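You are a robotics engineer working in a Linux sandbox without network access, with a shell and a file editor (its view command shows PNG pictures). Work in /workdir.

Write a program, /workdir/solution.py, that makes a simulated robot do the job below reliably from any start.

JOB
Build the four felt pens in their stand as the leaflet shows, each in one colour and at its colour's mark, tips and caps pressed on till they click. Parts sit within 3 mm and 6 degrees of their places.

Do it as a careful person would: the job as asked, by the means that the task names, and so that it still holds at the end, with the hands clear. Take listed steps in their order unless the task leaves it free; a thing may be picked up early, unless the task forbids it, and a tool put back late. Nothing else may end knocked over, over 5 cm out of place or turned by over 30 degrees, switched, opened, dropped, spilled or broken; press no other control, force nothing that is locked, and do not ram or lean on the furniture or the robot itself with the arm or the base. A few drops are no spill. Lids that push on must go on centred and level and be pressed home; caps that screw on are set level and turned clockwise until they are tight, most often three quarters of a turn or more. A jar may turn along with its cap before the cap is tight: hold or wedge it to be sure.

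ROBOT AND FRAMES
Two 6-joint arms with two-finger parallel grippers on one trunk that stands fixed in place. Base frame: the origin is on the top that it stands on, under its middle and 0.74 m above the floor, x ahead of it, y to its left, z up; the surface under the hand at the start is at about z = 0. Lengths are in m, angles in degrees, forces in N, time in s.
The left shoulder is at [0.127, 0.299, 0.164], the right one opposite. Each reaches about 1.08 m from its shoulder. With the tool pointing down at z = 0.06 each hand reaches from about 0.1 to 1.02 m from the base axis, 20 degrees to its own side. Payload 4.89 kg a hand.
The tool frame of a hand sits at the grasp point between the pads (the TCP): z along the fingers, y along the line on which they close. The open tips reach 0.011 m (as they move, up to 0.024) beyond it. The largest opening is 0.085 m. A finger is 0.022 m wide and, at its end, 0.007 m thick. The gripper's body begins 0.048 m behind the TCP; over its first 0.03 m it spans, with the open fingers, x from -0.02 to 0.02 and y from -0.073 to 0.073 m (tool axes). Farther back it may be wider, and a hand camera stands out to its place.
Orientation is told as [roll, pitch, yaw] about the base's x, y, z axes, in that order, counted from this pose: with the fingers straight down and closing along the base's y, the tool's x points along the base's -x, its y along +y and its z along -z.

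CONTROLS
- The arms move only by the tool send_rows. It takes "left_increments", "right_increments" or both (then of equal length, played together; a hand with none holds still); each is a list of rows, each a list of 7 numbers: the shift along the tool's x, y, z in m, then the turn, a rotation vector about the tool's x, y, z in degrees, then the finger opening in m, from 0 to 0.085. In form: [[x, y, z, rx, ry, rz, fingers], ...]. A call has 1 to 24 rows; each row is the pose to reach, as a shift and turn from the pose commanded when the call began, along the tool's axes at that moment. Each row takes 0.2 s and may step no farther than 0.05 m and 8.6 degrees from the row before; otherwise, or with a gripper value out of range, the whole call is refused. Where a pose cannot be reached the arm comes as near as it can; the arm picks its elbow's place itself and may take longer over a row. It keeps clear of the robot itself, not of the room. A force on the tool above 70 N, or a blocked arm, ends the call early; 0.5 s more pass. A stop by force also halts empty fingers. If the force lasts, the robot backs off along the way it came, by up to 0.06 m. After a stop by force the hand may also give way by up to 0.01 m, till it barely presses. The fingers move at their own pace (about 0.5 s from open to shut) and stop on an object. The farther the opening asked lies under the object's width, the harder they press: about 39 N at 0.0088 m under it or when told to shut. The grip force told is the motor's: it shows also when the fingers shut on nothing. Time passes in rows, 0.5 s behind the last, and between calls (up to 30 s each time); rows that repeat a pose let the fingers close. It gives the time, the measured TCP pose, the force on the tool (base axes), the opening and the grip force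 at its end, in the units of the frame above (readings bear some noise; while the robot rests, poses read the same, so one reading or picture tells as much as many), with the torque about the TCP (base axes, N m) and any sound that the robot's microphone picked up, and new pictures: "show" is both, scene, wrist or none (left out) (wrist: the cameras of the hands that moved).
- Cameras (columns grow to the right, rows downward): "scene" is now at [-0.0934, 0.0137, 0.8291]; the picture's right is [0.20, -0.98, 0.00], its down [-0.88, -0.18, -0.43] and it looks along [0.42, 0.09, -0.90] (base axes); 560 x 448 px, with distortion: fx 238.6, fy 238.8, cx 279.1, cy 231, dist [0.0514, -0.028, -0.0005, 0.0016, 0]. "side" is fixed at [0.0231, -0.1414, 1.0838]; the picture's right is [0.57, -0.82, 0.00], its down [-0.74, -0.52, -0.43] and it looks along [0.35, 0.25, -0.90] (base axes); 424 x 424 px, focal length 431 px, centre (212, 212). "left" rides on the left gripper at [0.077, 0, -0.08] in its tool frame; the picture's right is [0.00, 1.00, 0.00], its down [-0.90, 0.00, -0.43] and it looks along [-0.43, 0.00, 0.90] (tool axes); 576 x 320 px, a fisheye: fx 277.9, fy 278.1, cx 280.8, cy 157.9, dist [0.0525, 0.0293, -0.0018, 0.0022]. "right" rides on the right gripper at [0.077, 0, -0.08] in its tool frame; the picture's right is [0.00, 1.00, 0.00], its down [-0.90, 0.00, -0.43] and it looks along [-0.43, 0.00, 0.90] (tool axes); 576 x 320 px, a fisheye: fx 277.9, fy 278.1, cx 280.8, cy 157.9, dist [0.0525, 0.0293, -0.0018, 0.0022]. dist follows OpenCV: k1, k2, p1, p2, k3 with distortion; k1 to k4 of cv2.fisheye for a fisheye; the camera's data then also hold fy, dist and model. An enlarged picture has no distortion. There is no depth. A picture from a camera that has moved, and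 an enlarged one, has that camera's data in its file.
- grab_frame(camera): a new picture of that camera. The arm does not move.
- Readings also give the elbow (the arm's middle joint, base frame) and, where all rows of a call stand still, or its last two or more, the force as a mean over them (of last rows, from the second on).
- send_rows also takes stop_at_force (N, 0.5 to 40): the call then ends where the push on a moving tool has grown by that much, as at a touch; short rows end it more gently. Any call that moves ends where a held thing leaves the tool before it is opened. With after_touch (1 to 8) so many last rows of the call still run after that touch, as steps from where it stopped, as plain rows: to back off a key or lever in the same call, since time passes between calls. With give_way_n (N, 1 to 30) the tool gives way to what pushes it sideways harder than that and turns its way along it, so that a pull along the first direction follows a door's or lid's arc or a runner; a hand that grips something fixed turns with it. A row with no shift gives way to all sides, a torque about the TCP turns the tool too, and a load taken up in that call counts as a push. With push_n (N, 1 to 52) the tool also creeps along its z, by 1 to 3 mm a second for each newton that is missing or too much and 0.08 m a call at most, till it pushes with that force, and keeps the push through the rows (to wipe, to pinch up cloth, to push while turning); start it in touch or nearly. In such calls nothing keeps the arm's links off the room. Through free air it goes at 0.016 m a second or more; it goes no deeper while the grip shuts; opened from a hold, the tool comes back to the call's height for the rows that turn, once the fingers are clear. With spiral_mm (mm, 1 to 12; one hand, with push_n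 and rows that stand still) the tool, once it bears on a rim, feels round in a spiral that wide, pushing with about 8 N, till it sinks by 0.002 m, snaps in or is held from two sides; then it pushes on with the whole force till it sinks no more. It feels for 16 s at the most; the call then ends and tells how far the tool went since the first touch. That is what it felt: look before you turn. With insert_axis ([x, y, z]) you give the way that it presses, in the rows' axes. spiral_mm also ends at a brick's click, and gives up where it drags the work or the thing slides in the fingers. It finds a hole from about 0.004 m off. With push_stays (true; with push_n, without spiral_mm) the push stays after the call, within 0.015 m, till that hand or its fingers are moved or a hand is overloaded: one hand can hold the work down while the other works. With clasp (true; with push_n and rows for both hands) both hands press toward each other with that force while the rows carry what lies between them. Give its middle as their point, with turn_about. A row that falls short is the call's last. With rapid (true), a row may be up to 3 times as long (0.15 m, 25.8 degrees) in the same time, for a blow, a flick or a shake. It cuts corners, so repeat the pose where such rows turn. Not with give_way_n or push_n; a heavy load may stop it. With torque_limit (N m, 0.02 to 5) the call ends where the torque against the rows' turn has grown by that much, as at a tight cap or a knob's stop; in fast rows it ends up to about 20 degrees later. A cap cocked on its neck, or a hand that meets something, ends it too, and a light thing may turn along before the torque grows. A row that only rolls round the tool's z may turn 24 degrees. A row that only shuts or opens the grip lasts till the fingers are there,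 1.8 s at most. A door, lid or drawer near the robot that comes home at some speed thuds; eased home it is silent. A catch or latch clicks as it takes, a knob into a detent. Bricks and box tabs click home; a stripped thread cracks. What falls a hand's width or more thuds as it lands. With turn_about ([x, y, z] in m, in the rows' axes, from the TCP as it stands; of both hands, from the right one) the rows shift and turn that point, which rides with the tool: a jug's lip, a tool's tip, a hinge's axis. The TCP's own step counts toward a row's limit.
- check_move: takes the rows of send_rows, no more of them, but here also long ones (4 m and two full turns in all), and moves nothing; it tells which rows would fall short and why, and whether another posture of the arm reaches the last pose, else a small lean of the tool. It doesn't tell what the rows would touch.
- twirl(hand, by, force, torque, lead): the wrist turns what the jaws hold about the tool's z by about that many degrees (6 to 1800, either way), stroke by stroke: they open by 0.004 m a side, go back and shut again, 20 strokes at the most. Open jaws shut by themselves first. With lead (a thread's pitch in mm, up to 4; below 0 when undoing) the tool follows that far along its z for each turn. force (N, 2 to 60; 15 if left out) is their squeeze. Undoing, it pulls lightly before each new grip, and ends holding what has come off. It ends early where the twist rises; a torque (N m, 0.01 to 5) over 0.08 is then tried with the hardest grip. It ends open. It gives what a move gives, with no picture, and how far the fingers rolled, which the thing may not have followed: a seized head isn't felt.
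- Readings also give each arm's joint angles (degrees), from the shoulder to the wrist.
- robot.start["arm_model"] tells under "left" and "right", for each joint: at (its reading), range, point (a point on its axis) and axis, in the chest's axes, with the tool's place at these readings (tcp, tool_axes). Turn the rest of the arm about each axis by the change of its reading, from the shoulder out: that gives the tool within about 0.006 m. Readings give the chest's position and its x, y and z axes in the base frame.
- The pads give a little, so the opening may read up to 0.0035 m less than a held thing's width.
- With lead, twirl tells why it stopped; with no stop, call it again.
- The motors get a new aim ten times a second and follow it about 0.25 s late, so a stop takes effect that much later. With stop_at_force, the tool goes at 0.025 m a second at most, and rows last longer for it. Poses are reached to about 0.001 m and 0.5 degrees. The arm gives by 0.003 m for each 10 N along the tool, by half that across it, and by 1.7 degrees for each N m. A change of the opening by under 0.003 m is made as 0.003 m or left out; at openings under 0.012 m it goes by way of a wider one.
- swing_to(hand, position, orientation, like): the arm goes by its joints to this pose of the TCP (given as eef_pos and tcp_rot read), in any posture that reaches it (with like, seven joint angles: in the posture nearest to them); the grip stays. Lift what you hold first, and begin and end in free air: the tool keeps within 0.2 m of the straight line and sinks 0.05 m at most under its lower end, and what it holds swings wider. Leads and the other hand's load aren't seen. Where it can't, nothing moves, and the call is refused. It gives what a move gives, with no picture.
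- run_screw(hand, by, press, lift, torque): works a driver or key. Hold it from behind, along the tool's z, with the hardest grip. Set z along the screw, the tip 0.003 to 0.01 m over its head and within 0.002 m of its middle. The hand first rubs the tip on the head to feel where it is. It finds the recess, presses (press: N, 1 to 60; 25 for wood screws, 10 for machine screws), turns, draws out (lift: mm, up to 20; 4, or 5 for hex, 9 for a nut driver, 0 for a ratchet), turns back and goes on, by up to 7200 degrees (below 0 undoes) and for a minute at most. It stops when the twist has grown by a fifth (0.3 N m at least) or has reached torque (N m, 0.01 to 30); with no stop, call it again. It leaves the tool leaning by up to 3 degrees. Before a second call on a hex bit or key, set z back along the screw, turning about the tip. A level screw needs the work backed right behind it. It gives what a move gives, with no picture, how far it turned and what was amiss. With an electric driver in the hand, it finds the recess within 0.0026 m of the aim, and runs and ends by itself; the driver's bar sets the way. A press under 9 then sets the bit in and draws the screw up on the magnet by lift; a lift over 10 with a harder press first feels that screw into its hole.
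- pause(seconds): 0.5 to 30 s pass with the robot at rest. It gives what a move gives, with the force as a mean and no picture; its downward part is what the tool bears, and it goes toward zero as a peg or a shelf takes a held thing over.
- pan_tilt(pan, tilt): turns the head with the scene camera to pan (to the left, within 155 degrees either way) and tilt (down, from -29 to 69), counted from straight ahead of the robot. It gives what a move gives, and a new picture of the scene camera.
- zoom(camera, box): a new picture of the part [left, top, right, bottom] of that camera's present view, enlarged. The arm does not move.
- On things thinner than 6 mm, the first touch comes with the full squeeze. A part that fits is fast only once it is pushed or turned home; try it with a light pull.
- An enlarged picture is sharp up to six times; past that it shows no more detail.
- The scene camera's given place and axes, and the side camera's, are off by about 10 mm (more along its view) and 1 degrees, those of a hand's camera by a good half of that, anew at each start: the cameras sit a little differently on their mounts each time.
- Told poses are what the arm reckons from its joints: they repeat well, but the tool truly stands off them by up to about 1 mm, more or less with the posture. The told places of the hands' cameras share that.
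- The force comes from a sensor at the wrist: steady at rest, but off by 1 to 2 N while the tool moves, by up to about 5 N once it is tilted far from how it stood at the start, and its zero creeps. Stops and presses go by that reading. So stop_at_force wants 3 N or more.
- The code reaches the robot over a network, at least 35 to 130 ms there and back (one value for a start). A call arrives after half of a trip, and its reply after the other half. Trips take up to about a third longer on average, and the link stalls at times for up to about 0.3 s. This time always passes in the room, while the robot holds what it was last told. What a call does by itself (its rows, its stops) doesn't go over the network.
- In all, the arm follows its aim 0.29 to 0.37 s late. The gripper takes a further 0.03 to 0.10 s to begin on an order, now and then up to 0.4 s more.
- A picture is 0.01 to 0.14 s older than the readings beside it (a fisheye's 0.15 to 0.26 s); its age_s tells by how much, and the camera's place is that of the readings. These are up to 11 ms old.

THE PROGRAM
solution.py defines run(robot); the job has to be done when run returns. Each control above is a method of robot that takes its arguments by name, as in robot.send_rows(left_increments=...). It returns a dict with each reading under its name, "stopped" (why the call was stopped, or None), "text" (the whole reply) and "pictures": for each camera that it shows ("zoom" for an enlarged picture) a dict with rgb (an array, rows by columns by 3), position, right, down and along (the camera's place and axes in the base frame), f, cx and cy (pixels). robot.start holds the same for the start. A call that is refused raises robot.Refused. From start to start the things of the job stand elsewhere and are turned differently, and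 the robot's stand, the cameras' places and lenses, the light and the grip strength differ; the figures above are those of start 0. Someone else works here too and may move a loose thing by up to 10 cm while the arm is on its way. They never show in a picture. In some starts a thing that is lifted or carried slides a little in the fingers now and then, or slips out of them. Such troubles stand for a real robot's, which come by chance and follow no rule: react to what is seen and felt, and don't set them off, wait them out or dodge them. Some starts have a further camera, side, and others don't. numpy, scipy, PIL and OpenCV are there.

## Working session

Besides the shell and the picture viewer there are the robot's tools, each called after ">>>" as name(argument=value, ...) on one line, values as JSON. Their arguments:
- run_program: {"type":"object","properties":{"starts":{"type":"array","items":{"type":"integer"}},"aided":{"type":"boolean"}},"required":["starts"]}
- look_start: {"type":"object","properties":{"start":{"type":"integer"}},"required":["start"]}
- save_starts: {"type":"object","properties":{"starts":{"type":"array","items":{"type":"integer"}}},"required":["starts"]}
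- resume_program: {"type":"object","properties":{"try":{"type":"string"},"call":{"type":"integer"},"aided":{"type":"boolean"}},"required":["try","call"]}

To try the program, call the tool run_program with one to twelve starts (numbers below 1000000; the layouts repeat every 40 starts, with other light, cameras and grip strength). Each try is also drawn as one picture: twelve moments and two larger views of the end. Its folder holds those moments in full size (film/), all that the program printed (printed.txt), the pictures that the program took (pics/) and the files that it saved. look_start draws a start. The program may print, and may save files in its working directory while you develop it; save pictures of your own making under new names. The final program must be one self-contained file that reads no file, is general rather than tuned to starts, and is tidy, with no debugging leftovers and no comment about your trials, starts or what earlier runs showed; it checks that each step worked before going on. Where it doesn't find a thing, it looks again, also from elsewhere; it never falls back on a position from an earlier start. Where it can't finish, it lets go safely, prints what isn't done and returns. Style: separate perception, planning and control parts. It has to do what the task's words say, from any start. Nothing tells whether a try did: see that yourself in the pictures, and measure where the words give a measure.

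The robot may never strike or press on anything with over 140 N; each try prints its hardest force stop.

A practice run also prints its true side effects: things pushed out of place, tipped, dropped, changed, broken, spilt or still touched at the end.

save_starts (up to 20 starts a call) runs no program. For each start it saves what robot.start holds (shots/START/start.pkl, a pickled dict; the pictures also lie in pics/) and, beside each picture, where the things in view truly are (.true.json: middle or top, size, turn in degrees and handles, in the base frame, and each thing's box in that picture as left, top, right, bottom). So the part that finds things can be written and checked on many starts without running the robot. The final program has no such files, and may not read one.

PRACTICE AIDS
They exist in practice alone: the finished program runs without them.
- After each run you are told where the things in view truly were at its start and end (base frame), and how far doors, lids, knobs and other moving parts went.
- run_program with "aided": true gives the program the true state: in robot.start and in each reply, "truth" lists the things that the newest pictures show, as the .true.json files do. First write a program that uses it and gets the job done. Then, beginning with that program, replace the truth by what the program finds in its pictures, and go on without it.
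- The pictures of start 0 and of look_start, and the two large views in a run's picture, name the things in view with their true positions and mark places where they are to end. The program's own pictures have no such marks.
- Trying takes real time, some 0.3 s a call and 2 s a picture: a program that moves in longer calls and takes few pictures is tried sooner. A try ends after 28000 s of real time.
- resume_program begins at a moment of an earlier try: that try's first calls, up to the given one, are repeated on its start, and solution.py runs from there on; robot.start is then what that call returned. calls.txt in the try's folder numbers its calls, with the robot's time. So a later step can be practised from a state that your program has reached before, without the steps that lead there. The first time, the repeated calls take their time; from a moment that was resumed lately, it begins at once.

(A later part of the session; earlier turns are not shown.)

```bash
cd /workdir && cat src/60_job.py
```

```text
# ======================================================================================
# The job
# ======================================================================================

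TRIES_PER_PART = 12
SHARED_STRIP = 0.07  # how far beyond the middle of the table an arm's survey is trusted
CONE_GAP, CONE_HEIGHT = 9 * MM, 27 * MM  # fingers this far apart bear on a tip at this height
TIP_GIVE = 0.6 * MM  # a tip that gives less to a light push stands on the barrel's rim

# Sideways shifts with which a part that caught on a rim is offered again.
NUDGES = 1.3 * MM * np.array([[0, 0], [-1, 0], [1, 0], [0, 1], [0, -1], [-1, 1], [1, -1], [-1, -1],
                              [1, 1], [-2, 0], [2, 0]])


class Job:
    """Builds the pens step by step; one arm works while the other rests at its side."""

    def __init__(self, robot):
        self.arms = [Arm(robot, side) for side in ("left", "right")]
        self.arm = self.arms[0]  # the one that moved last
        self.world = World()
        self.done = set()  # (shape, colour) of the parts that were felt or heard to be home
        self.mistakes = []  # parts that a closer look did not find where they seemed to be
        self.lost = {}  # (shape, colour): where the part slipped out of the fingers
        self.searches = 0  # how often the whole table was searched
        self.stale = False  # whether things may have moved since the last survey

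    # ---------------------------------------------------------------- moving about

    def space(self, arm, but=None):
        other, = (each for each in self.arms if each is not arm)
        return Space(arm.base, self.world.solids(but) + rest_posture(other.base, other.load).solids)

    def rest(self, arm):
        """Takes an arm out to its own side, if need be with less than the usual room."""
        goal = rest_posture(arm.base, arm.load).frame
        if np.abs(arm.aim - goal).max() < 0.02:
            return
        for gap in np.array([6, 0, -15, -40]) * MM:
            routes = self.space(arm).routes(arm.aim, goal, [arm.width] * 2, arm.load, gap)
            rows = next(routes, None)
            if rows and arm.follow(rows + straight(rows[-1], goal)):
                return
        raise Setback(f"the {arm.side} arm cannot get out of the way")

    def travel(self, arm, frames, opening=None, height=0.0):
        """Like Arm.travel, after the other arm has made room."""
        for other in self.arms:
            if other is not arm:
                self.rest(other)
        self.arm = arm
        return arm.travel(self.space(arm), frames, opening, height)

    def approach(self, frames_for, height=0.0, opening=None):
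        """Takes either hand over one of the frames planned for it; returns that frame, or None."""
        for arm in self.ready_arms():
            frames = list(frames_for(arm))
            number = self.travel(arm, frames, opening, height) if frames else None
            if number is not None:
                return frames[number]
        return None

    def ready_arms(self):
        return sorted(self.arms, key=lambda arm: arm is not self.arm)

    def nearest_arms(self, point):
        return sorted(self.arms, key=lambda arm: norm(arm.base - point))

    # ---------------------------------------------------------------- finding things

    def scan(self, arm, repeat):
        """Pictures from high above of an arm's half of the table."""
        views = []
        for spot, goal in survey_poses(arm.base, repeat):
            if self.travel(arm, [goal], None if arm.load else WIDE_OPEN) is not None:
                views.append(arm.look(spot + 0.21 * heading(YAWS[::6])))
                views[-1].fingers += moved(arm.load, arm.aim).solids if arm.load else []
        return views

    def prepare(self):
        """Looks the table over and calibrates each hand's camera on the stand."""
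        for arm in sorted(self.arms, key=lambda each: -abs(each.aim[1, 3])):
            if not self.stale:
                arm.follow(straight(arm.aim, drawn_back(arm.aim)))
            self.rest(arm)
        left = self.arms[0]
        left.set_fingers(WIDE_OPEN)
        self.world.walls = find_walls(left.look([*NEAREST_WALLS, 0] + 0.28 * heading(YAWS)))
        self.searches += self.stale
        scans = {arm: self.scan(arm, self.searches) for arm in self.arms}
        for arm, views in scans.items():
            arm.camera.set_balance(views)
        self.find_furniture(renewed(scans))
        for arm in reversed(self.arms):
            self.calibrate(arm)
        self.take_stock(renewed(scans))

    def calibrate(self, arm):
        stand = self.world.stand
        views = (arm.look(stand.middle + 0.125 * heading(YAWS))
                 for goal in calibration_poses(stand) if self.travel(arm, [goal]) is not None)
        if not calibrate(arm.camera, list(itertools.islice(views, 7))):
            raise Setback(f"the {arm.side} hand's camera could not be calibrated")

    def find_furniture(self, scans):
        world, views = self.world, sum(scans.values(), [])
        if not views:
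            raise Setback("neither hand can get over the table")
        world.leaflet = find_leaflet(views) or world.leaflet
        stand = next(filter(None, map(find_stand, filter(None, [views, *scans.values()]))), None)
        if not stand:
            raise Setback("the stand is nowhere to be seen")
        rack, board = find_holders(views, stand)
        world.stand, world.rack, world.board = stand, rack or world.rack, board or world.board

    def take_stock(self, scans):
        """Notes, from each arm's views, where the blocks and the parts still needed are."""
        world, all_views = self.world, sum(scans.values(), [])
        self.find_furniture(scans)
        world.holes = world.holes or read_marks(world.stand, all_views)
        world.loose = {}
        self.note_parts([(part, trust) for arm, views in scans.items() if views
                         for part, trust in self.search(views)
                         if part.middle[1] * np.sign(arm.base[1]) > -SHARED_STRIP])
        if world.board:
            world.board = face_board(world.board, all_views, world.loose.values())
        self.stale = False

    def survey(self, repeat=0):
        self.take_stock({arm: self.scan(arm, repeat) for arm in self.ready_arms()})

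    def wanted(self):
        held = [arm.load.key for arm in self.arms if arm.load]
        return [(shape, colour) for shape in STEPS for colour in COLOURS
                if shape not in self.world.built[colour] and (shape, colour) not in held]

    def search(self, views):
        world = self.world
        known = world.pens() + world.stand.prints + (world.leaflet.solids if world.leaflet else [])
        shapes = [shape for shape in STEPS if any(shape is each for each, _ in self.wanted())]
        return find_parts(shapes, views, world.blocks, known, world.loose.values())

    def doubts(self, part):
        """How often this part was already looked for in vain at this place."""
        return sum(each.key == part.key and norm(each.middle - part.middle) < 0.012
                   for each in self.mistakes)

    def note_parts(self, sightings):
        loose = self.world.loose
        sightings = [(part, trust * 0.75 ** self.doubts(part)) for part, trust in sightings]
        for part, _ in distinct(sightings, LEAST_TRUST):
            if part.key in self.wanted() and not any(map(part.overlaps, loose.values())):
                loose.setdefault(part.key, part)

    def missed(self, part):
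        self.mistakes.append(part)
        return Setback(f"the {part} is not where it was")

    def absent(self, shape, colour):
        """Notes that a part is not in its pen, so that it is looked for everywhere again."""
        self.world.built[colour] = [each for each in self.world.built[colour] if each is not shape]
        self.mistakes = [each for each in self.mistakes if each.key != (shape, colour)]
        return Setback(f"the {colour} {shape.name} is missing")

    def close_views(self, part, radius):
        """Two pictures of a part from close by and well apart, by an arm that can take them."""
        for arm in self.nearest_arms(part.middle):
            views = []
            for offset in sight_lines(part, self.world.solids(part.key)):
                if views and angle_between(offset, views[0].eye - part.middle) < 28 * DEG:
                    continue
                goals = viewpoints(arm.base, arm.aim, part.middle, offset)
                if self.travel(arm, goals, WIDE_OPEN) is not None:
                    views.append(arm.look(around(part.middle, radius)))
                if len(views) == 2:
                    return views
        raise self.missed(part)

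    def inspect(self, part):
        """Finds a lying part and its neighbours more exactly."""
        if part.upright:
            return part
        world, radius = self.world, 0.04 + part.shape.length / 1.4
        views = self.close_views(part, radius)
        for name in ("stand", "rack", "board"):
            block = getattr(world, name)
            if block and sum(view.sees(block.rim).sum() for view in views) > 30:
                block, support = fit_outline(block, views, (1, 1, 0.5, 0.05, 0.05, 0.5), 3 * MM)
                if support < 0.3:
                    raise Setback(f"the {name} has moved")
                setattr(world, name, block)
        sightings = [(each, trust) for each, trust in self.search(views)
                     if norm(each.middle - part.middle) < radius]
        near = [world.loose.pop(key) for key, each in list(world.loose.items())
                if norm(each.middle - part.middle) < radius + 0.02]
        self.note_parts(sightings + [(each, FAIR_TRUST) for each in near if each.key != part.key])
        if part.key not in world.loose:
            raise self.missed(part)
        return world.loose[part.key]

    def confirm(self, arm, part):
        """Looks past the fingers at a part; returns how far it is from where it was thought."""
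        view = arm.look(around(part.middle, 0.6 * part.shape.length + 0.01))
        seen, trust = refine_part(part, [view], self.world.blocks)
        height = part.shape.grip[0]
        shift = (seen.at(height) - part.at(height)) * [1, 1, part.upright]
        if trust < LEAST_TRUST or seen.colour != part.colour or norm(shift) > 3.5 * MM:
            raise self.missed(part)
        return shift

    def follow_stand(self, view, screens=()):
        """Notes the stand's exact place from a close view; tells whether it is still there."""
        stand, support = fit_outline(self.world.stand, [view], (2, 2, 1, 0.1, 0.1, 1), 3 * MM,
                                     [*screens, *self.world.pens()])
        if support > 0.45:
            self.world.stand = stand
        return support > 0.45

    def find_seat(self, view, shape, colour, screens):
        """Where exactly a part has to go, from a close view of its place."""
        world = self.world
        found = self.follow_stand(view, screens)
        seat = world.seated(shape, colour)
        if shape is not BARREL:
            pen, support = fit_outline(world.seated(TIPPED if shape is CAP else BARREL, colour),
                                       [view], (0.6, 0.6, 0.3, 0.5, 0.5, 1), 2 * MM,
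                                       [*screens, *world.pens(colour), *world.stand.solids])
            rim, found = pen.at(shape.seat + entry_depth(shape)), support > 0.4
            seat = replace(seat, frame=pose(np.eye(3), rim - entry_depth(shape) * UP))
        if not found:
            raise Setback("the stand has moved")
        return seat

    # ---------------------------------------------------------------- taking parts

    def fetch(self, shape, colour):
        """Finds a part and takes it. One that seems to have fallen into its place is left there."""
        world, key = self.world, (shape, colour)
        if key not in world.loose or self.doubts(world.loose[key]):
            self.searches += 1
            self.survey(self.searches)
        part, seat = world.loose.get(key), world.seated(*key)
        if part and not (part.upright and part.overlaps(seat)):
            self.take(self.inspect(part))
        elif shape is not CORE or (key in self.lost and seat.is_under(self.lost[key])):
            world.place(key)
        else:
            raise self.absent(shape, colour)

    def take(self, part):
        """Takes a part so that it can be fitted; failing that, moves it or a neighbour away."""
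        seat = self.world.seated(*part.key)
        for arm in self.nearest_arms(part.middle):
            if self.pick(arm, part, direct_grasps(part, seat, self.space(arm, part.key),
                                                  self.space(arm, part.colour))):
                return
        neighbours = (self.inspect(each) for each in self.world.neighbours(part))
        if not any(map(self.clear_away, itertools.chain([part], neighbours))):
            raise Setback(f"there is no room to take the {part}")

    def clear_away(self, part):
        """Carries or rolls a part into the open; tells whether there is room for either."""
        arms = self.nearest_arms(part.middle)
        for arm in arms:
            if self.pick(arm, part, free_grasps(self.space(arm, part.key), laying_grasps(part))):
                self.lay_down(arm)
                return True
        return not part.upright and any(self.roll(arm, part) for arm in arms)

    def pick(self, arm, part, grasps):
        """Takes a part with the first grasp that the arm can get to; tells whether there is one."""
        for grasp in itertools.islice(grasps, 8):
            if self.travel(arm, [grasp.frame], grasp.opening, grasp.lift) is not None:
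                break
        else:
            return False
        goal = shifted(grasp.frame, self.confirm(arm, part))
        arrived = (arm.feel(shifted(goal, (grasp.lift - 0.6 * HOVER) * UP), pace=6 * MM)
                   and arm.feel(goal, pace=4 * MM))
        if not arrived:
            if arm.frame[2, 3] - goal[2, 3] > 2 * MM:
                raise Setback(f"the fingers met something on their way to the {part}")
            arm.follow([shifted(arm.aim, MM * UP)])
        arm.grip(grasp.width)
        del self.world.loose[part.key]
        if abs(arm.width - grasp.width) > 3.5 * MM:
            arm.set_fingers(grasp.opening)
            raise self.missed(part)
        arm.load = moved(grasp.held, inverse(arm.frame) @ goal)
        arm.rise(max(grasp.lift, part.shape.sunk + 0.025))
        return True

    def lay_down(self, arm):
        """Lays the held part on a free spot of the table."""
        for frame in itertools.islice(layings(self.space(arm), arm.load, arm.aim), 12):
            if self.travel(arm, [frame], height=0.012) is not None:
                break
        else:
            raise Setback(f"there is no room to lay down the {arm.load}")
        arm.feel(frame, pace=2 * MM)
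        self.world.loose[arm.load.key] = moved(arm.load, frame)
        self.let_go(arm, laying_opening(arm.load))

    def let_go(self, arm, opening, height=0.05):
        arm.set_fingers(opening)
        arm.load = None
        arm.rise(height)

    def roll(self, arm, part):
        """Rolls a part away from what it lies against; tells whether there is room for that."""
        strokes = rolls(self.space(arm, part.key), part)
        number = self.travel(arm, [frame for frame, _ in strokes], 0.03, HOVER) if strokes else None
        if number is None:
            return False
        frame, stroke = strokes[number]
        frame = shifted(frame, self.confirm(arm, part))
        arm.set_fingers(0)
        if abs(arm.sound_out(frame, 3)) > 2.5 * MM:
            raise Setback(f"the fingertips did not land on the {part}")
        arm.follow([shifted(arm.aim, -1.5 * MM * UP)])
        arm.feel(shifted(arm.aim, stroke), BUMP_FORCE)
        arm.rise(0.04)
        self.world.loose[part.key] = moved(part, pose(np.eye(3), stroke / 2))
        return True

    def has_lost_load(self, arm):
        """Tells whether the fingers have shut on nothing, and notes where that was."""
        if not arm.load or arm.width > 1.3 * arm.load.shape.radius:
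            return False
        print(f"The {arm.load} slipped out of the fingers.")
        self.lost[arm.load.key], arm.load = apply(arm.frame, arm.load.at(0)), None
        return True

    def check_grip(self, arm):
        if self.has_lost_load(arm):
            raise Setback("the hand is empty")

    # ---------------------------------------------------------------- fitting parts

    def line_up(self, arm):
        """Looks at the held part over its place; returns the tool frame that seats it, and it."""
        shape, colour = arm.load.key
        rim = self.world.seated(shape, colour).at(entry_depth(shape))
        top = apply(arm.aim, arm.load.top)
        view = arm.look(np.vstack([around(rim, 0.05), around(top, 0.012)]))
        self.check_grip(arm)
        part, trust = fit_held(moved(arm.load, arm.aim), view, arm.aim)
        if trust < 0.35:
            raise Setback(f"the {part} has shifted in the fingers")
        arm.load = moved(part, inverse(arm.aim))
        seat = self.find_seat(view, shape, colour, part.solids)
        upright = turned(arm.aim, swing(part.axis, UP), part.at(0))
        return shifted(upright, seat.at(0) - part.at(0)), seat

    def fit(self, arm):
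        """Puts the held part into its place in the pen, and lets go of it."""
        shape, colour = arm.load.key
        depth = entry_depth(shape)
        frames = fittings(self.space(arm, colour), arm.load, self.world.seated(shape, colour))
        if self.travel(arm, frames, height=depth + HOVER) is not None:
            for nudge in NUDGES:
                home, seat = self.line_up(arm)
                home = shifted(home, np.c_[np.cross(home[:3, 1], UP), home[:3, 1]] @ nudge)
                arm.clicks = 0
                if self.insert(arm, home, seat):
                    self.world.place(seat.key)
                    self.let_go(arm, release_opening(shape), 0.055)
                    return
                arm.rise(home[2, 3] + depth + HOVER - arm.aim[2, 3])
        self.lay_down(arm)

    def insert(self, arm, home, seat):
        """Goes down to the frame that seats the held part; tells whether the part went in."""
        shape, unloaded = seat.shape, arm.force[2]
        depth = entry_depth(shape)
        if arm.feel(shifted(home, (depth + 3 * MM) * UP), pace=6 * MM):
            if shape is TIP:
                return arm.press(home[2, 3] - MM, unloaded, TIP_GIVE)
            if arm.feel(shifted(home, (depth - 5 * MM) * UP), pace=1.6 * MM):
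                arm.feel(shifted(home, (finger_stop(home, shape, seat) + 0.5 * MM) * UP), 5, 5 * MM)
        self.check_grip(arm)
        entered = depth - (arm.frame[2, 3] - home[2, 3])
        return entered > (depth - 9 * MM if shape is CAP else 6 * MM)

    def poise(self, part, height, opening):
        """Goes over a part in a pen; returns the tool frame with the fingertips at its height."""
        frame = self.approach(lambda arm: upright_grips(
            self.space(arm, part.colour), part.at(height), YAWS, opening), 0.04, opening)
        if frame is None:
            raise Setback(f"neither hand can get over the {part}")
        if not self.follow_stand(self.arm.look(around(part.top - 0.03 * UP, 0.07))):
            raise Setback("the stand has moved")
        return shifted(frame, self.world.seated(*part.key).top - part.top)

    def drive_home(self, shape, colour):
        """Feels with the fingertips that a part is in its place, and presses it till it clicks.

        A barrel or core only has to be all the way down. A tip is pressed on its cone.
        """
        part = self.world.seated(BARREL if shape is CORE else shape, colour)
        contact = (CONE_HEIGHT, CONE_GAP) if shape is TIP else (part.shape.length, 0)
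        frame = self.poise(part, *contact)
        arm, unloaded = self.arm, self.arm.force[2]
        arm.follow([shifted(frame, 0.038 * UP)])
        gap = arm.sound_out(frame, TOUCH_FORCE)
        if shape in (TIP, CAP) and gap > -3 * MM and not arm.clicks:
            arm.press(frame[2, 3] - 4 * MM, unloaded)
            gap = 0 if arm.clicks else arm.frame[2, 3] - frame[2, 3]
        if shape is TIP:
            arm.set_fingers(release_opening(TIP))
        arm.rise(0.04)
        if gap <= -3 * MM:
            raise self.absent(shape, colour)
        if gap > 3.5 * MM:
            raise Setback(f"the {colour} {shape.name} did not go home")

    def view_clip(self, colour):
        """Looks down on a pen; returns its cap and the direction of the clip."""
        top = self.world.seated(CAP, colour).top
        if self.approach(lambda arm: viewpoints(arm.base, arm.aim, top, 0.16 * UP)) is None:
            raise Setback(f"neither hand can get over the {colour} pen")
        view = self.arm.look(around(top, 0.045))
        self.follow_stand(view)
        cap, trust = refine_part(self.world.seated(CAP, colour), [view], [])
        clip = find_clip(cap, view)
        if trust < LEAST_TRUST or clip is None:
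            raise self.absent(CAP, colour)
        return cap, clip

    def twist(self, cap, clip, angle):
        """Takes a cap beside its clip and turns it; tells whether a hand has room for that."""
        frame = self.approach(lambda arm: twisting_grips(
            self.space(arm, cap.colour), cap, clip, angle), 0.032, TWISTING_OPENING)
        if frame is None:
            return False
        arm = self.arm
        if arm.feel(frame, pace=6 * MM):
            arm.set_fingers(2 * CAP.radius - 3.3 * MM)
            arm.follow(straight(arm.aim, turned(arm.aim, turn(angle * UP), arm.aim[:3, 3])))
        self.let_go(arm, TWISTING_OPENING, 0.04)
        return True

    def turn_clip(self, colour):
        """Turns a cap till its clip points along the stand, as on the leaflet."""
        for _ in range(7):
            cap, clip = self.view_clip(colour)
            error = wrap(bearing(self.world.stand.frame[:3, 0]) - clip)
            if abs(error) < 3 * DEG:
                return
            angles = dict.fromkeys(np.clip(error, -limit, limit) for limit in TWIST_LIMITS)
            if not any(self.twist(cap, clip, angle) for angle in angles):
                break
        raise Setback(f"the {colour} cap's clip does not point the right way")

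    def secure(self, shape, colour):
        """Makes sure that a part which was put in its place is home and the right way round."""
        if shape is CAP:
            self.turn_clip(colour)
        if not any(arm.clicks for arm in self.arms):
            self.drive_home(shape, colour)
        if shape is CAP:
            self.turn_clip(colour)
        self.done.add((shape, colour))

    # ---------------------------------------------------------------- the whole job

    def recover(self):
        """After a setback: lifts the hands clear and marks what is known as doubtful."""
        self.stale = True
        for arm in self.arms:
            arm.settle()
            if arm.aim[2, 3] < 0.22:
                arm.follow(straight(arm.aim, shifted(arm.aim, 0.07 * UP), 0.012))
            self.has_lost_load(arm)

    def attempt(self, step, *arguments):
        """Does a step and tells whether it worked; after a setback it gets the hands clear."""
        try:
            step(*arguments)
        except Setback as setback:
            print(f"Looking again, since {setback}.")
            self.recover()
            return False
        return True

    def advance(self, shape, colour):
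        """Does the next things that bring a part nearer to its place."""
        for arm in self.arms:
            arm.clicks = 0
        if self.stale:
            self.survey()
        if shape not in self.world.built[colour] and not any(arm.load for arm in self.arms):
            self.fetch(shape, colour)
        for arm in self.arms:
            if arm.load:
                self.fit(arm)
        if shape in self.world.built[colour]:
            self.secure(shape, colour)

    def build(self):
        """Takes the leaflet's steps in order; a part that gives trouble waits for the others."""
        colours = COLOURS
        for shape in STEPS:
            tries = dict.fromkeys(colours, 0)
            while tries:
                held = [arm.load.colour for arm in self.arms if arm.load]
                colour = held[0] if held else min(tries, key=lambda each: tries[each] // 2)
                self.attempt(self.advance, shape, colour)
                tries[colour] += 1
                if (shape, colour) in self.done or tries[colour] == TRIES_PER_PART:
                    self.empty_hands()
                    del tries[colour]
            colours = [colour for colour in colours if (shape, colour) in self.done]

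    def empty_hands(self):
        for arm in self.arms:
            for _ in range(3):
                if arm.load:
                    self.attempt(self.lay_down, arm)
            if arm.load:
                arm.feel(shifted(arm.aim, -arm.aim[2, 3] * UP), pace=5 * MM)
                self.attempt(self.let_go, arm, laying_opening(arm.load))

    def finish(self):
        for arm in self.arms:
            self.attempt(self.rest, arm)
        missing = [f"{colour} {shape.name}" for shape in STEPS for colour in COLOURS
                   if (shape, colour) not in self.done]
        print("Not fitted: " + ", ".join(missing) + "." if missing else "All four pens are built.")


def run(robot):
    job = Job(robot)
    if any(job.attempt(job.prepare) for _ in range(4)):
        job.build()
    job.finish()
```

```bash
cd /workdir && cat src/40_planning.py
```

```text
# ======================================================================================
# Planning
# ======================================================================================

ROW_SHIFT, ROW_TURN = 0.045, 8 * DEG  # the most that one row of a move may do
CARRYING_SHIFT = 0.025  # the same with a part in the fingers
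HOVER = 22 * MM  # the gap at which a hand stops to look before it goes down
CRUISE_HEIGHT = 0.142  # a hand and its load travel above this, clear of a finished pen
WAITING_HEIGHT = 0.3
FINGER_GAP = 1.2 * MM  # the least room between a finger and what it passes
GROUND_GAP = 1.3 * MM  # between the fingertips and what a part lies on
TWISTING_OPENING = 30 * MM
TWIST_LIMITS = np.array([150, 90, 45, 20]) * DEG  # the less room, the less a cap is turned at once
YAWS = np.arange(0, 360, 15) * DEG
# Angles in degrees between the fingers and a part that they hold, each with its cost.
FITTING_SLANTS = {0: 0, 20: 0.3, -20: 0.5, 45: 0.6, 55: 1, -45: 1.2, 35: 1.3, 65: 1.6, -60: 1.8}
LAYING_SLANTS = {sign * (90 + off): abs(off) / 40 for sign in (-1, 1) for off in range(-40, 41, 10)}


class World:
    """What is known of the things on the table."""

    def __init__(self):
        self.stand = self.rack = self.board = self.leaflet = None
        self.walls = NEAREST_WALLS
        self.holes = {}  # colour: number of its hole in the stand
        self.loose = {}  # (shape, colour): the part, where it was last seen
        self.built = {colour: [] for colour in COLOURS}  # colour: the shapes fitted so far

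    @property
    def blocks(self):
        return [block for block in (self.stand, self.rack, self.board) if block]

    def seated(self, shape, colour):
        return self.stand.seated(shape, colour, self.holes[colour])

    def place(self, key):
        """Notes that a part, told by its shape and colour, is now in its pen."""
        self.loose.pop(key, None)
        self.built[key[1]].append(key[0])

    def neighbours(self, part):
        """The loose parts close to a part, nearest first, but for its like in their holders."""
        near = [each for each in self.loose.values() if norm(each.middle - part.middle) < 0.07
                and each.key != part.key and not (each.upright and each.shape is part.shape)]
        return sorted(near, key=lambda each: norm(each.middle - part.middle))

    def pens(self, but=None):
        """The pens in the stand as solids, as far as they are built."""
        return [solid for colour, shapes in self.built.items() if colour != but
                for shape in shapes if shape is not CORE
                for solid in self.seated(shape, colour).solids]

    def solids(self, but=None):
        """All that is in the way, except one pen (by colour) or one part (by shape and colour)."""
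        things = [*self.blocks, self.leaflet] + [p for key, p in self.loose.items() if key != but]
        return [*fixtures(self.walls), *self.pens(but),
                *(solid for thing in things if thing for solid in thing.solids)]


class Space:
    """The free space of one arm among some solids."""

    def __init__(self, base, solids):
        self.base, self.solids = base, solids
        self.centres = np.array([solid.centre for solid in solids])
        self.extents = np.array([solid.extent for solid in solids])

    def room(self, points, radii, enough=0.02):
        """The least gap between balls about these points and the solids, up to `enough`."""
        middle = points.mean(0)
        spread = (norm(points - middle) + radii).max()
        near = np.flatnonzero(norm(self.centres - middle) - self.extents - spread < enough)
        return min([enough] + [(self.solids[k].distance(points) - radii).min() for k in near
                               if self.solids[k].distance(middle) - spread < enough])

    def part_room(self, part, enough=0.02):
        return min(self.room(rod.spine(5 * MM), rod.radius, enough) for rod in part.solids)

    def load_room(self, load, frame):
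        """The room around a held part, which has to keep well away from the arm that holds it."""
        own_arm = Space(self.base, Posture.holding(self.base, frame).upper_rods)
        part = moved(load, frame)
        return min(self.part_room(part) - 4 * MM, own_arm.part_room(part, 0.05) - 0.024)

    def clearance(self, frame, opening, leeway=0):
        """The least room around the arm and hand; far below zero if the pose cannot be taken."""
        posture = Posture.holding(self.base, frame)
        points, rooms = hand_skin(round(opening, 3))
        points = apply(frame, points)
        if posture.ease < -leeway or (points[:, 2] - rooms).min() < -MM:
            return -1.0
        (arm, girths), shoulder = posture.arm_skin, posture.upper_rods[1].spine(0.03)
        return min(self.room(points[rooms == 0], 0), self.room(points[rooms > 0], rooms[rooms > 0]),
                   self.room(arm, girths), (arm[:, 2] - girths).min() - 0.005,
                   self.room(shoulder, 0.065))

    def way_down(self, frame, opening, height):
        """The least room on the way straight down to a frame from this far above it."""
        least = np.inf
        for lift in (0, *np.arange(height, 0, -0.025)):
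            least = min(least, self.clearance(shifted(frame, lift * UP), opening))
            if least < 0:
                break
        return least

    def strain(self, frame, room):
        """A cost for a pose that is tight for the hand or for the arm."""
        ease = Posture.holding(self.base, frame).ease
        return 2 * ramp(room, 4 * MM, 0) + 0.3 * ramp(room, 0.02, 0) + ramp(ease, 0.04, 0)

    def routes(self, start, goal, openings, load=None, gap=6 * MM):
        """Free ways up and across to above a goal, as rows; `openings` are those at both ends."""
        def is_free(frame, gap):
            return (self.clearance(frame, max(openings), 8 * MM - gap) > gap
                    and (not load or self.load_room(load, frame) > gap))

        if self.clearance(goal, openings[1]) < min(gap, 0):
            return
        cruise = max(start[2, 3], goal[2, 3])
        if norm((goal - start)[:2, 3]) > 0.02:
            cruise = CRUISE_HEIGHT + max(overhang(each, load) for each in (start, goal))
        tried = set()
        for height in cruise + np.array([0, 0.02, 0.05, 0.09, 0.14, -0.025, -0.05, -0.075]):
            lifts = tuple(max(height - frame[2, 3], 0) for frame in (start, goal))
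            first, last = shifted(start, lifts[0] * UP), shifted(goal, lifts[1] * UP)
            if (lifts not in tried and is_free(first, gap) and is_free(last, gap + 2 * MM)
                    and self.way_down(goal, openings[1], lifts[1]) > min(gap, 0)):
                for path in sweeps(self.base, first, last):
                    rows = eased(path, CARRYING_SHIFT)
                    if all(is_free(frame, gap) for frame in rows):
                        yield straight(start, first) + (rows if load else eased(path, ROW_SHIFT))
                        break
            tried.add(lifts)


def lowest_fingertip(frame):
    return apply(frame, fingertip(0) * UP)[2] - PAD_HALF_WIDTH * abs(frame[2, 0])


def overhang(frame, load):
    """How far the fingers, or what they hold, reach below the TCP."""
    ends = apply(frame, [load.at(0), load.top])[:, 2] if load else []
    return frame[2, 3] - min([lowest_fingertip(frame), *ends])


def eased(frame_at, row_shift):
    """Rows along a path, given as a function from 0 to 1, that start and end gently."""
    count = 1
    while True:
        shares = np.linspace(0, 1, count + 1)
        frames = [frame_at(share) for share in shares - 0.07 * np.sin(2 * np.pi * shares)]
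        excess = max(max(norm(b[:3, 3] - a[:3, 3]) / row_shift,
                         norm(turn_vector(b[:3, :3] @ a[:3, :3].T)) / ROW_TURN)
                     for a, b in zip(frames, frames[1:]))
        if excess <= 1 and count > 1:
            return frames[1:]
        count = max(int(count * excess), count) + 1


def straight(start, goal, row_shift=ROW_SHIFT):
    """Rows along the straight line from one tool frame to another."""
    shift, spin = goal[:3, 3] - start[:3, 3], turn_vector(goal[:3, :3] @ start[:3, :3].T)
    return eased(lambda share: pose(turn(share * spin) @ start[:3, :3],
                                    start[:3, 3] + share * shift), row_shift)


def sweeps(base, start, goal):
    """Paths along which the joints turn smoothly: the direct one, then ever wider detours.

    On a detour the arm is drawn in or raised midway, or the hand is first set upright.
    """
    def curve(second, third):
        return lambda t: Posture(base, (1 - t) ** 2 * ((1 - t) * first + 3 * t * second)
                                 + t ** 2 * (3 * (1 - t) * third + t * last)).frame

    first, last = ends = np.array([Posture.holding(base, each).values for each in (start, goal)])
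    for tuck, arch in ((0, 0), (0.09, 0), (0.2, 0), (-0.07, 0.07), (0, 0.16)):
        yield curve(*np.linspace(first, last, 4)[1:3] + [0, -tuck, arch, 0, 0, 0])
    for reach in (0.45, 0.3):
        yield curve(*ends * [1, 0, 1, 0, 0, 1] + [0, reach, 0, 0, 0, 0])


def drawn_back(frame):
    """The nearest tool frame that is above the leaflet, and clear of the walls and the shelf."""
    return pose(frame[:3, :3], [min(frame[0, 3], 0.52), min(frame[1, 3], 0.45), WAITING_HEIGHT])


def rest_posture(base, load=None):
    """Where an arm waits: beside the work, or, the right one when empty, turned away from it."""
    azimuth, reach = (np.sign(base[1]) * 28, 0.36) if load or base[1] > 0 else (-160, 0.48)
    return Posture(base, np.array([azimuth * DEG, reach, WAITING_HEIGHT, 0, 0, 0]))


def viewpoints(base, present, target, offset):
    """Tool frames that aim the hand's camera at a target from about this offset, best first."""
    aim = swing(-UP, -unit(offset))
    axes = [aim @ turn(yaw * UP) @ turn([0, CAMERA_GAZE, 0]) @ FINGERS_DOWN for yaw in YAWS[::2]]
    roll = Posture.holding(base, present).roll
    for eye in (target + stretch * offset for stretch in (1, 1.2, 1.5)):
        postures = [Posture.holding(base, pose(each, eye - each @ CAMERA_PLACE)) for each in axes]
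        postures.sort(key=lambda each: abs(each.roll - roll) + 2 * ramp(each.ease, 0.04, 0))
        for posture in postures:
            if posture.ease > 0 and not any(rod.hides(eye, around(target, 0.025)).any()
                                            for rod in posture.upper_rods):
                yield posture.frame


def sight_lines(part, solids):
    """Offsets from which none of the solids hides a lying part, best first."""
    back = np.array([part.at(0), part.middle, part.top]) + part.shape.radius * UP
    for lean, side in itertools.product((20, 32, 8), (55, -125, 125, -55, 90, -90, 0, 180)):
        aside = np.tan(lean * DEG) * heading(bearing(part.axis) + side * DEG)
        offset = 0.22 * unit(UP + aside)
        if not any(solid.hides(part.middle + offset, back).any() for solid in solids):
            yield offset


def camera_pose(eye, yaw, lean):
    """The tool frame with its camera at `eye`, leaning and turned from looking straight down."""
    axes = turn(yaw * UP) @ turn([0, CAMERA_GAZE - lean, 0]) @ FINGERS_DOWN
    return pose(axes, eye - axes @ CAMERA_PLACE)


def survey_poses(base, repeat):
    """Spots that cover an arm's half of the table, each with a tool frame high above it.

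    Repeated searches cover more of the table, each time from somewhere else.
    """
    spots = [(0.32, y) for y in (0.48, 0.32, 0.16, 0)]
    if repeat:
        spots += [(0.12, y) for y in (0, 0.17, 0.34, 0.58)] + [(0.32, 0.64)]
        spots += [(0.54, y) for y in (0.6, 0.42, 0.24)]
    for x, y in np.array(spots) * [1, np.sign(base[1])]:
        eye = np.array([np.clip(x, 0.3, 0.43), min(y, 0.44), 0.39 if x < 0.4 else 0.365])
        eye += bool(repeat) * 0.04 * heading(2.4 * repeat)
        yield np.array([x, y, 0]), camera_pose(eye, 0, np.arctan2(x - eye[0], eye[2]))


def calibration_poses(stand):
    """Tool frames that show the stand from many sides and in several parts of the picture."""
    sights = ((0, 0, 0.33, 0.11), (0, 0, 0.33, -0.11), (0, -22, 0.3, 0), (0, 30, 0.27, 0),
              (70, 5, 0.3, 0.08), (-70, 5, 0.3, -0.08))
    for spin, scale in ((0, 1), (-35, 0.85), (35, 0.85)):
        for yaw, lean, distance, aside in sights[::-1] if spin else sights:
            yaw, lean = (yaw + spin) * DEG, lean * DEG
            offset = turn(yaw * UP) @ turn([0, -lean, 0]) @ [0, aside, distance]
            yield camera_pose(stand.middle + scale * offset, yaw, lean)


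@dataclass(frozen=True, eq=False)
class Grasp:
    """A way to take a part: the tool's frame, and the part as it then sits in that frame."""

    frame: np.ndarray
    held: Part
    width: float
    opening: float
    cost: float

    @property
    def lift(self):
        """How far over the grasp the fingers are clear of the part and it of its holder."""
        part = moved(self.held, self.frame)
        highest = max(part.top[2], part.at(0)[2]) + part.shape.radius * norm(part.axis[:2])
        return HOVER + highest - lowest_fingertip(self.frame)


def side_hold(slant, depth):
    """A part's frame in the tool, its foot where it meets the pads, and the pads' length on it.

    The part's axis slants from the tool's -z; the pads' corner reaches `depth` beyond it.
    """
    sign = 1 if slant >= 0 else -1
    axis = np.array([-np.sin(slant), 0, -np.cos(slant)])
    belly = sign * np.array([-np.cos(slant), 0, np.sin(slant)])
    corner = np.array([np.copysign(PAD_HALF_WIDTH, belly[0]), 0, fingertip(0)])
    line = corner - depth * belly + np.arange(-30, 30, 0.25)[:, None] * MM * axis
    chord = line[(np.abs(line[:, 0]) <= PAD_HALF_WIDTH) & (line[:, 2] <= fingertip(0))]
    across = np.array([0.0, 1.0, 0.0])
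    return pose(np.c_[np.cross(across, axis), across, axis], chord[0]), norm(chord[-1] - chord[0])


def side_grasps(part, to_fit, lean=0.0):
    """Grasps across a part's waist: those that can fit it, or those that can lay it down.

    The hand may lean sideways, about the axis of a lying part.
    """
    shape, axis = part.shape, part.axis
    depth = min(shape.radius - GROUND_GAP, 7 * MM) - (shape.radius + 0.01) * abs(lean)
    if part.upright:
        axis, closings = np.sign(axis[2]) * UP, heading(YAWS)
        depth = PAD_HALF_WIDTH if to_fit else depth
    else:
        closings = [sign * turn(lean * axis) @ unit(np.cross(UP, axis)) for sign in (-1, 1)]
    for slant, cost in (FITTING_SLANTS if to_fit else LAYING_SLANTS).items():
        hold, chord = side_hold(slant * DEG, depth)
        best = shape.grip[0] if to_fit else shape.waist.mean() - chord / 2
        for entry in best + np.array([0] if part.upright else range(-30, 31, 3)) * MM:
            contact = min(entry + chord, shape.waist[1]) - max(entry, shape.waist[0])
            if contact < 5 * MM or (to_fit and entry < shape.grip[1]):
                continue
            held = replace(part, frame=shifted(hold, -entry * hold[:3, 2]))
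            for closing in closings:
                frame = pose(np.c_[np.cross(closing, axis), closing, axis],
                             part.at(entry) - entry * axis) @ inverse(held.frame)
                if -frame[2, 2] > np.cos(57 * DEG):
                    yield Grasp(frame, held, 2 * shape.radius, 2 * (shape.radius + shape.clip),
                                cost + 2 * abs(entry - best) / np.ptp(shape.waist) + 15 * abs(lean))


def end_grasps(part):
    """Grasps of a lying cap or ink core by its two ends; the hand may lean about its axis."""
    shape = part.shape
    if shape not in (CAP, CORE) or abs(part.axis[2]) > 0.2:
        return
    for sign, x, lean in itertools.product((-1, 1), np.array([0, -5, 5]) * MM,
                                           np.array([0, -20, 20]) * DEG):
        closing = sign * unit(part.axis * [1, 1, 0])
        axes = np.c_[np.cross(closing, -UP), closing, -UP] @ turn([0, lean, 0])
        corner = PAD_HALF_WIDTH * abs(axes[2, 0]) + x * axes[2, 0]
        depth = min((shape.radius - GROUND_GAP - corner) / np.cos(lean), 6 * MM)
        if depth > 2.5 * MM:
            frame = pose(axes, part.middle - axes @ [x, 0, fingertip(shape.length) - depth])
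            yield Grasp(frame, moved(part, inverse(frame)), shape.length, shape.length + 2 * MM,
                        1.5 + 100 * abs(x) + 3 * abs(lean))


def laying_grasps(part):
    """Grasps with which a part can at least be taken to another spot."""
    leans = [0] if part.upright else [0, -11 * DEG, 11 * DEG]
    grasps = [grasp for lean in leans for grasp in side_grasps(part, False, lean)]
    return [*grasps, *end_grasps(part)]


def free_grasps(space, grasps):
    """Those of the grasps that have room, each with its fingers opened to suit, best first."""
    waiting = []
    for grasp in sorted(grasps, key=lambda each: each.cost):
        while waiting and waiting[0].cost < grasp.cost:
            yield waiting.pop(0)
        room = space.way_down(shifted(grasp.frame, 2 * FINGER_GAP * UP), grasp.opening, grasp.lift)
        if (room > 2 * FINGER_GAP and space.clearance(grasp.frame, grasp.opening) > 0
                and space.load_room(grasp.held, shifted(grasp.frame, CRUISE_HEIGHT * UP)) > 0.008):
            hemmed_in = space.way_down(grasp.frame, grasp.opening, 0.2) < 0
            cost = grasp.cost + space.strain(grasp.frame, room / 2) + 3 * hemmed_in
            waiting.append(replace(grasp, opening=grasp.opening + min(room, 12 * MM), cost=cost))
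            waiting.sort(key=lambda each: each.cost)
    yield from waiting


def entry_depth(shape):
    """How far a part goes down from where it first meets its place till it is seated."""
    rim = {BARREL: Stand.hole_depth, CAP: TIPPED.length}.get(shape, BARREL.length)
    return rim - shape.seat


def release_opening(shape):
    return 2 * (shape.radius + shape.clip) + 10 * MM


def finger_stop(frame, shape, seat):
    """How far over its seat a part has to be let go, so that the fingers clear the barrel."""
    rim = seat.at(entry_depth(shape))[2]
    return max(rim + 2 * MM - lowest_fingertip(frame), 0) if shape is CORE else 0


def fittings(space, held, seat):
    """Tool frames in which a held part would sit in its seat, best first."""
    found = []
    for yaw in YAWS:
        frame = pose(turn(yaw * UP), seat.at(0)) @ inverse(held.frame)
        stop = finger_stop(frame, held.shape, seat)
        room = space.way_down(shifted(frame, stop * UP), release_opening(held.shape),
                              entry_depth(held.shape) + HOVER - stop)
        if room > 3 * MM:
            posture = Posture.holding(space.base, frame)
            found.append((space.strain(frame, room) + 0.1 * abs(posture.roll), frame))
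    return [frame for _, frame in sorted(found, key=lambda entry: entry[0])]


def direct_grasps(part, seat, space, seat_space):
    """Grasps with which a part can be taken where it is and put into its seat."""
    fits = {}
    grasps = [grasp for each in part.alike for grasp in side_grasps(each, to_fit=True)]
    for grasp in free_grasps(space, grasps):
        key = grasp.held.frame.round(4).tobytes()
        if key not in fits:
            fits[key] = bool(fittings(seat_space, grasp.held, seat))
        if fits[key]:
            yield grasp


def layings(space, held, present):
    """Tool frames that put a held part on a free spot of the table, handy for a direct grasp.

    A part that is held along the fingers is stood on its foot; any other is laid on its side.
    """
    down, height = -held.axis, held.shape.length / 2
    if down[2] < np.cos(30 * DEG):
        down, height = unit(UP - held.axis[2] * held.axis), held.shape.radius
    level = swing(down, -UP)
    spots = [np.array([x, y, height])
             for x in np.arange(0.14, 0.47, 0.02) for y in np.arange(-0.5, 0.51, 0.02)]
    costs = [norm(spot - present[:3, 3]) + 0.3 * ramp(norm((spot - space.base)[:2]), 0.36, 0.25)
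             - 12 * space.room(spot[None], held.shape.length / 2, 0.04) for spot in spots]
    roll = Posture.holding(space.base, present).roll
    for spot in (spots[k] for k in np.argsort(costs)[:200]):
        found = []
        for axes in (turn(yaw * UP) @ level for yaw in YAWS[::2]):
            frame = pose(axes, spot - axes @ held.middle)
            if (space.part_room(moved(held, frame)) > 0.015
                    and space.way_down(frame, laying_opening(held), 0.04) > 4 * MM):
                options = [g for g in side_grasps(moved(held, frame), to_fit=True) if g.cost < 0.7]
                follow = next(free_grasps(space, options), None)
                if follow and follow.cost < 1.3:
                    twist = abs(Posture.holding(space.base, frame).roll - roll)
                    found.append((follow.cost + space.strain(frame, 1) + 0.1 * twist, frame))
        yield from (frame for _, frame in sorted(found, key=lambda entry: entry[0])[:2])


def laying_opening(held):
    return release_opening(held.shape) if abs(held.axis[1]) < 0.5 else held.shape.length + 0.012


def rolls(space, part):
    """Strokes of the shut fingers over a lying part that roll it into the open, best first.

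    Each is the tool frame at the first touch and the shift from there.
    """
    found = []
    along, waist = unit(part.axis * [1, 1, 0]), part.at(part.shape.waist.mean())
    before = space.room(waist[None], 0, 0.065)
    for sign, travel in itertools.product((-1, 1), np.array([15, 11, 8, 5, 3]) * MM):
        way = sign * np.cross(UP, along)
        rolled = replace(part, frame=shifted(part.frame, travel * way))
        gain = space.room(waist[None] + travel * way, 0, 0.065) - before
        if gain < MM or space.part_room(rolled) < min(space.part_room(part), 0) - MM:
            continue
        for yaw, slide in itertools.product(YAWS[::3], np.array([0, -4, 4]) * MM):
            half = PAD_HALF_WIDTH - 4 * MM * np.sin(yaw) ** 2
            touch = waist + slide * along + (half - travel - 2 * MM) * way + part.shape.radius * UP
            frame = pose(turn((bearing(way) + yaw) * UP) @ FINGERS_DOWN, touch + fingertip(0) * UP)
            if travel < 1.4 * half and all(space.way_down(each, 0, HOVER) > FINGER_GAP
                                           for each in (frame, shifted(frame, 2 * travel * way))):
                found.append((0.1 * abs(slide) - gain - half, frame, 2 * travel * way))
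    return [stroke for _, *stroke in sorted(found, key=lambda entry: entry[0])]


def upright_grips(space, tip_point, yaws, opening, twist=0.0):
    """Upright tool frames with the fingertips at a point and room to twist, best first."""
    found = []
    for yaw in yaws:
        frame = pose(turn(yaw * UP) @ FINGERS_DOWN, tip_point + fingertip(0) * UP)
        roll = Posture.holding(space.base, frame).roll
        room = min(space.way_down(turned(frame, turn(angle * UP), tip_point), opening, 0.04)
                   for angle in np.linspace(0, twist, int(abs(twist) / 0.5) + 2))
        if room > 3 * MM and abs(roll - twist) < 170 * DEG:
            found.append((space.strain(frame, room) + 0.1 * abs(roll - twist / 2), frame))
    return [frame for _, frame in sorted(found, key=lambda entry: entry[0])]


def twisting_grips(space, cap, clip, angle):
    """Upright tool frames that hold a standing cap beside its clip and can turn it, best first."""
    return [frame for askew in np.array([0, -16, 16, -32, 32]) * DEG
            for frame in upright_grips(space, cap.at(30 * MM), clip + askew + [0, np.pi],
                                       TWISTING_OPENING, angle)]
```

```bash
cd /workdir && cat exp/h13.py exp/h12.py; cat exp/hard.py; cat exp/bench.py; cat ed.py build.sh py.sh; ls runs
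```

```text
from dev import *
R=Run('031_start189');ims=[]
for z0 in (1,46):
  V=[R.view(z) for z in range(z0,z0+8)];stand=find_stand(V);B=[stand,*find_holders(V,stand)];lf=find_leaflet(V);scr=[b.solids[0] for b in B]
  for W in (V[:4],V[4:]):
    for p,t in find_parts(STEPS[1:],W,B,stand.prints+lf.solids+[s for q in stand.slots for s in q.solids]):
        if p.key==(CORE,'black'):
            rgb,pl=surface_samples(p,W,scr);print(z0,p.middle*1e3,round(np.arcsin(p.axis[2])/DEG),round(t,2),'sup',round(outline_support(p,W,scr),2),np.median(rgb,axis=0),'band',band_brightness(p,W,scr),[int(w.sees(p.middle[None],scr)[0]) for w in W])
            v=min(W,key=lambda v:norm(v.project(p.middle[None])[0]-v.size/2));ims.append(cv2.getRectSubPix(draw(v,[p],scale=2,screens=scr),(260,260),tuple(map(float,2*v.project(p.middle[None])[0]))))
sheet(ims,cols=5,w=240)
from dev import *
R=Run('031_start175');V=[R.view(z) for z in range(1,9)];stand=find_stand(V);B=[stand,*find_holders(V,stand)]
p0=next(p for p,t in find_parts([TIP],V[4:],B,stand.prints) if p.colour=='black');print(p0.middle*1e3,bearing(p0.axis)/DEG)
ims=[]
for zs in ((71,72),(105,106),(147,148)):
    W=[R.view(z) for z in zs];q,t=refine_part(p0,W,B)
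    print(zs,'from prior',q,round(t,2),'rough',100*rough_scores(TIP,q.middle[None],q.axis[None],W),[100*rough_scores(TIP,q.middle[None],q.axis[None],[w]) for w in W])
    for n,g in enumerate(loose_guesses(TIP,W,B,[])):
        if norm(g.middle-p0.middle)<.03: r,t=refine_part(g,W,B);print('   ',n,(g.middle-p0.middle)*1e3,round(bearing(g.axis)/DEG),round(np.arcsin(g.axis[2])/DEG),rough_scores(TIP,g.middle[None],g.axis[None],W)*100,round(t,2))
    if zs[0]!=105:
        for w in W: ims.append(cv2.cvtColor((w.likeness['plastic']*255).clip(0,255).astype(np.uint8),cv2.COLOR_GRAY2BGR))
sheet(ims,cols=4,w=300)
"hard finder cases: hard.py [v] N..."
from dev import *
C=[('026_start56',508,4,CAP,(398,-267,18)),('026_start56',508,(505,506),CAP,(398,-267,18)),('026_start41',48,4,CORE,(299,287,57)),('026_start56',81,4,CORE,(308,185,57)),
('026_start49',369,4,CORE,(271,252,31)),('026_start49',24,4,BARREL,(346,318,66)),('026_start46',34,4,BARREL,(350,250,44)),('025_start44',45,range(65,77),CORE,(57,54,4))]
for k in [int(a) for a in sys.argv[1:] if a!='v'] or range(len(C)):
    run,z0,zs,sh,p=C[k];p=np.array(p)*MM;R=Run(run);V=[R.view(z) for z in range(z0,z0+8)];stand=find_stand(V);B=[stand,*find_holders(V,stand)];lf=find_leaflet(V)
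    W=V[:4] if zs==4 else [R.view(z) for z in zs];known=stand.prints+lf.solids+[s for q in stand.slots for s in q.solids]
    t0=time.time();r=find_parts(STEPS[STEPS.index(sh):],W,B,known)
    print(k,f'{time.time()-t0:.0f}s',[(str(q),(q.middle-p)*1e3,round(np.arcsin(q.axis[2])/DEG),round(t,2)) for q,t in r if norm(q.middle-p)<.025],'weak:',[(str(q),round(t,2)) for q,t in r if t<.6],flush=True)
    if 'v' in sys.argv:
        for n,g in enumerate(loose_guesses(sh,W,B,known)):
            if norm(g.middle-p)<.025: q,t=refine_part(g,W,B);print('   ',n,(g.middle-p)*1e3,round(np.arcsin(g.axis[2])/DEG),rough_scores(sh,g.middle[None],g.axis[None],W)*100,round(t,2),(q.middle-p)*1e3)
"survey benchmark: bench.py RUN..."
from dev import *
for run in sys.argv[1:]:
    R=Run(run);V=[R.view(i) for i in range(R.o,R.o+8)];t0=time.time()
    stand=find_stand(V);B=[stand,*find_holders(V,stand)];lf=find_leaflet(V)
    T=truth(int(run.split('start')[1]));out=[];ims=[]
    for W,sg in ((V[:4],1),(V[4:],-1)):
        for p,t in find_parts(STEPS,W,B,stand.prints+(lf.solids if lf else [])):
            if p.middle[1]*sg<-.06: continue
            d=min(norm(p.middle-x['centre']) for x in T if p.shape.name in x['name'])
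            out.append((STEPS.index(p.shape),f"{'' if d<.003 else '?' if d<.012 else '!'}{p.colour[::2][:2]}{'^' if p.upright else ''}{t*100:.0f}"))
    print(run,f'{time.time()-t0:.0f}s',*[STEPS[k].name[:3]+': '+' '.join(o for i,o in out if i==k) for k in range(4)],flush=True)
def sub(f,a,b):
    import glob
    f=glob.glob(f'/workdir/src/{f}*.py')[0] if f[0].isdigit() else f
    s=open(f).read(); assert s.count(a)==1,(f,a,s.count(a)); open(f,'w').write(s.replace(a,b))
def block(f,start,end,new):
    "replaces from the text `start` up to (not including) the text `end`"
    import glob
    f=glob.glob(f'/workdir/src/{f}*.py')[0] if f[0].isdigit() else f
    s=open(f).read(); assert s.count(start)==1,(f,start,s.count(start)); i=s.index(start); j=s.index(end,i+1) if end else len(s)
    open(f,'w').write(s[:i]+new+s[j:])
#!/bin/sh
# build.sh [final]: joins src/*.py (plus the debug hooks unless "final") into solution.py
cd /workdir
if [ "$1" = final ]; then cat src/*.py > solution.py; else cat src/*.py dbg/debug.py $1 > solution.py; fi
python -c "import ast;ast.parse(open('solution.py').read())" && python solution.py && wc -l solution.py
#!/bin/sh
PYTHONPATH=/workdir:$PYTHONPATH exec python "$@"
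002_start0
003_start0
004_start0
005_start0
006_start0
007_start0
008_start0
009_start1
009_start10
009_start11
009_start12
009_start14
009_start15
009_start17
009_start2
009_start4
009_start5
009_start6
009_start7
010_start0
010_start1
010_start2
011_start0
011_start12
011_start2
012_start12
012_start2
013_start0
013_start12
013_start2
014_start0
014_start12
014_start2
014_start5
015_start0
016_start0
017_start0
018_start1
018_start4
018_start9
019_start0
019_start10
019_start12
019_start2
019_start5
019_start7
020_start7
021_start0
021_start1
021_start10
021_start11
021_start12
021_start14
021_start16
021_start3
021_start4
021_start5
021_start6
021_start7
022_start10
022_start12
022_start13
022_start14
022_start15
022_start16
022_start17
022_start18
022_start6
022_start7
022_start8
022_start9
023_start19
023_start2
023_start20
023_start21
023_start22
023_start23
023_start24
023_start25
023_start26
023_start27
023_start28
023_start8
024_start19
024_start2
024_start20
024_start21
024_start22
024_start24
024_start25
024_start27
024_start29
024_start8
025_start13
025_start21
025_start24
025_start29
025_start3
025_start44
025_start45
025_start57
026_start41
026_start44
026_start46
026_start49
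026_start51
026_start55
026_start56
026_start58
027_start47
027_start54
027_start81
027_start84
027_start89
027_start91
027_start96
027_start98
028_start50
028_start60
028_start62
028_start63
028_start65
028_start66
028_start67
028_start68
029_start100
029_start102
029_start103
029_start105
029_start106
029_start107
029_start108
029_start90
030_start120
030_start125
030_start126
030_start128
030_start132
030_start135
030_start137
030_start139
031_start172
031_start175
031_start177
031_start178
031_start179
031_start180
031_start186
031_start189
good_022.py
good_024.py
good_025.py
good_027.py
good_029.py
good_030.py
good_031.py
```

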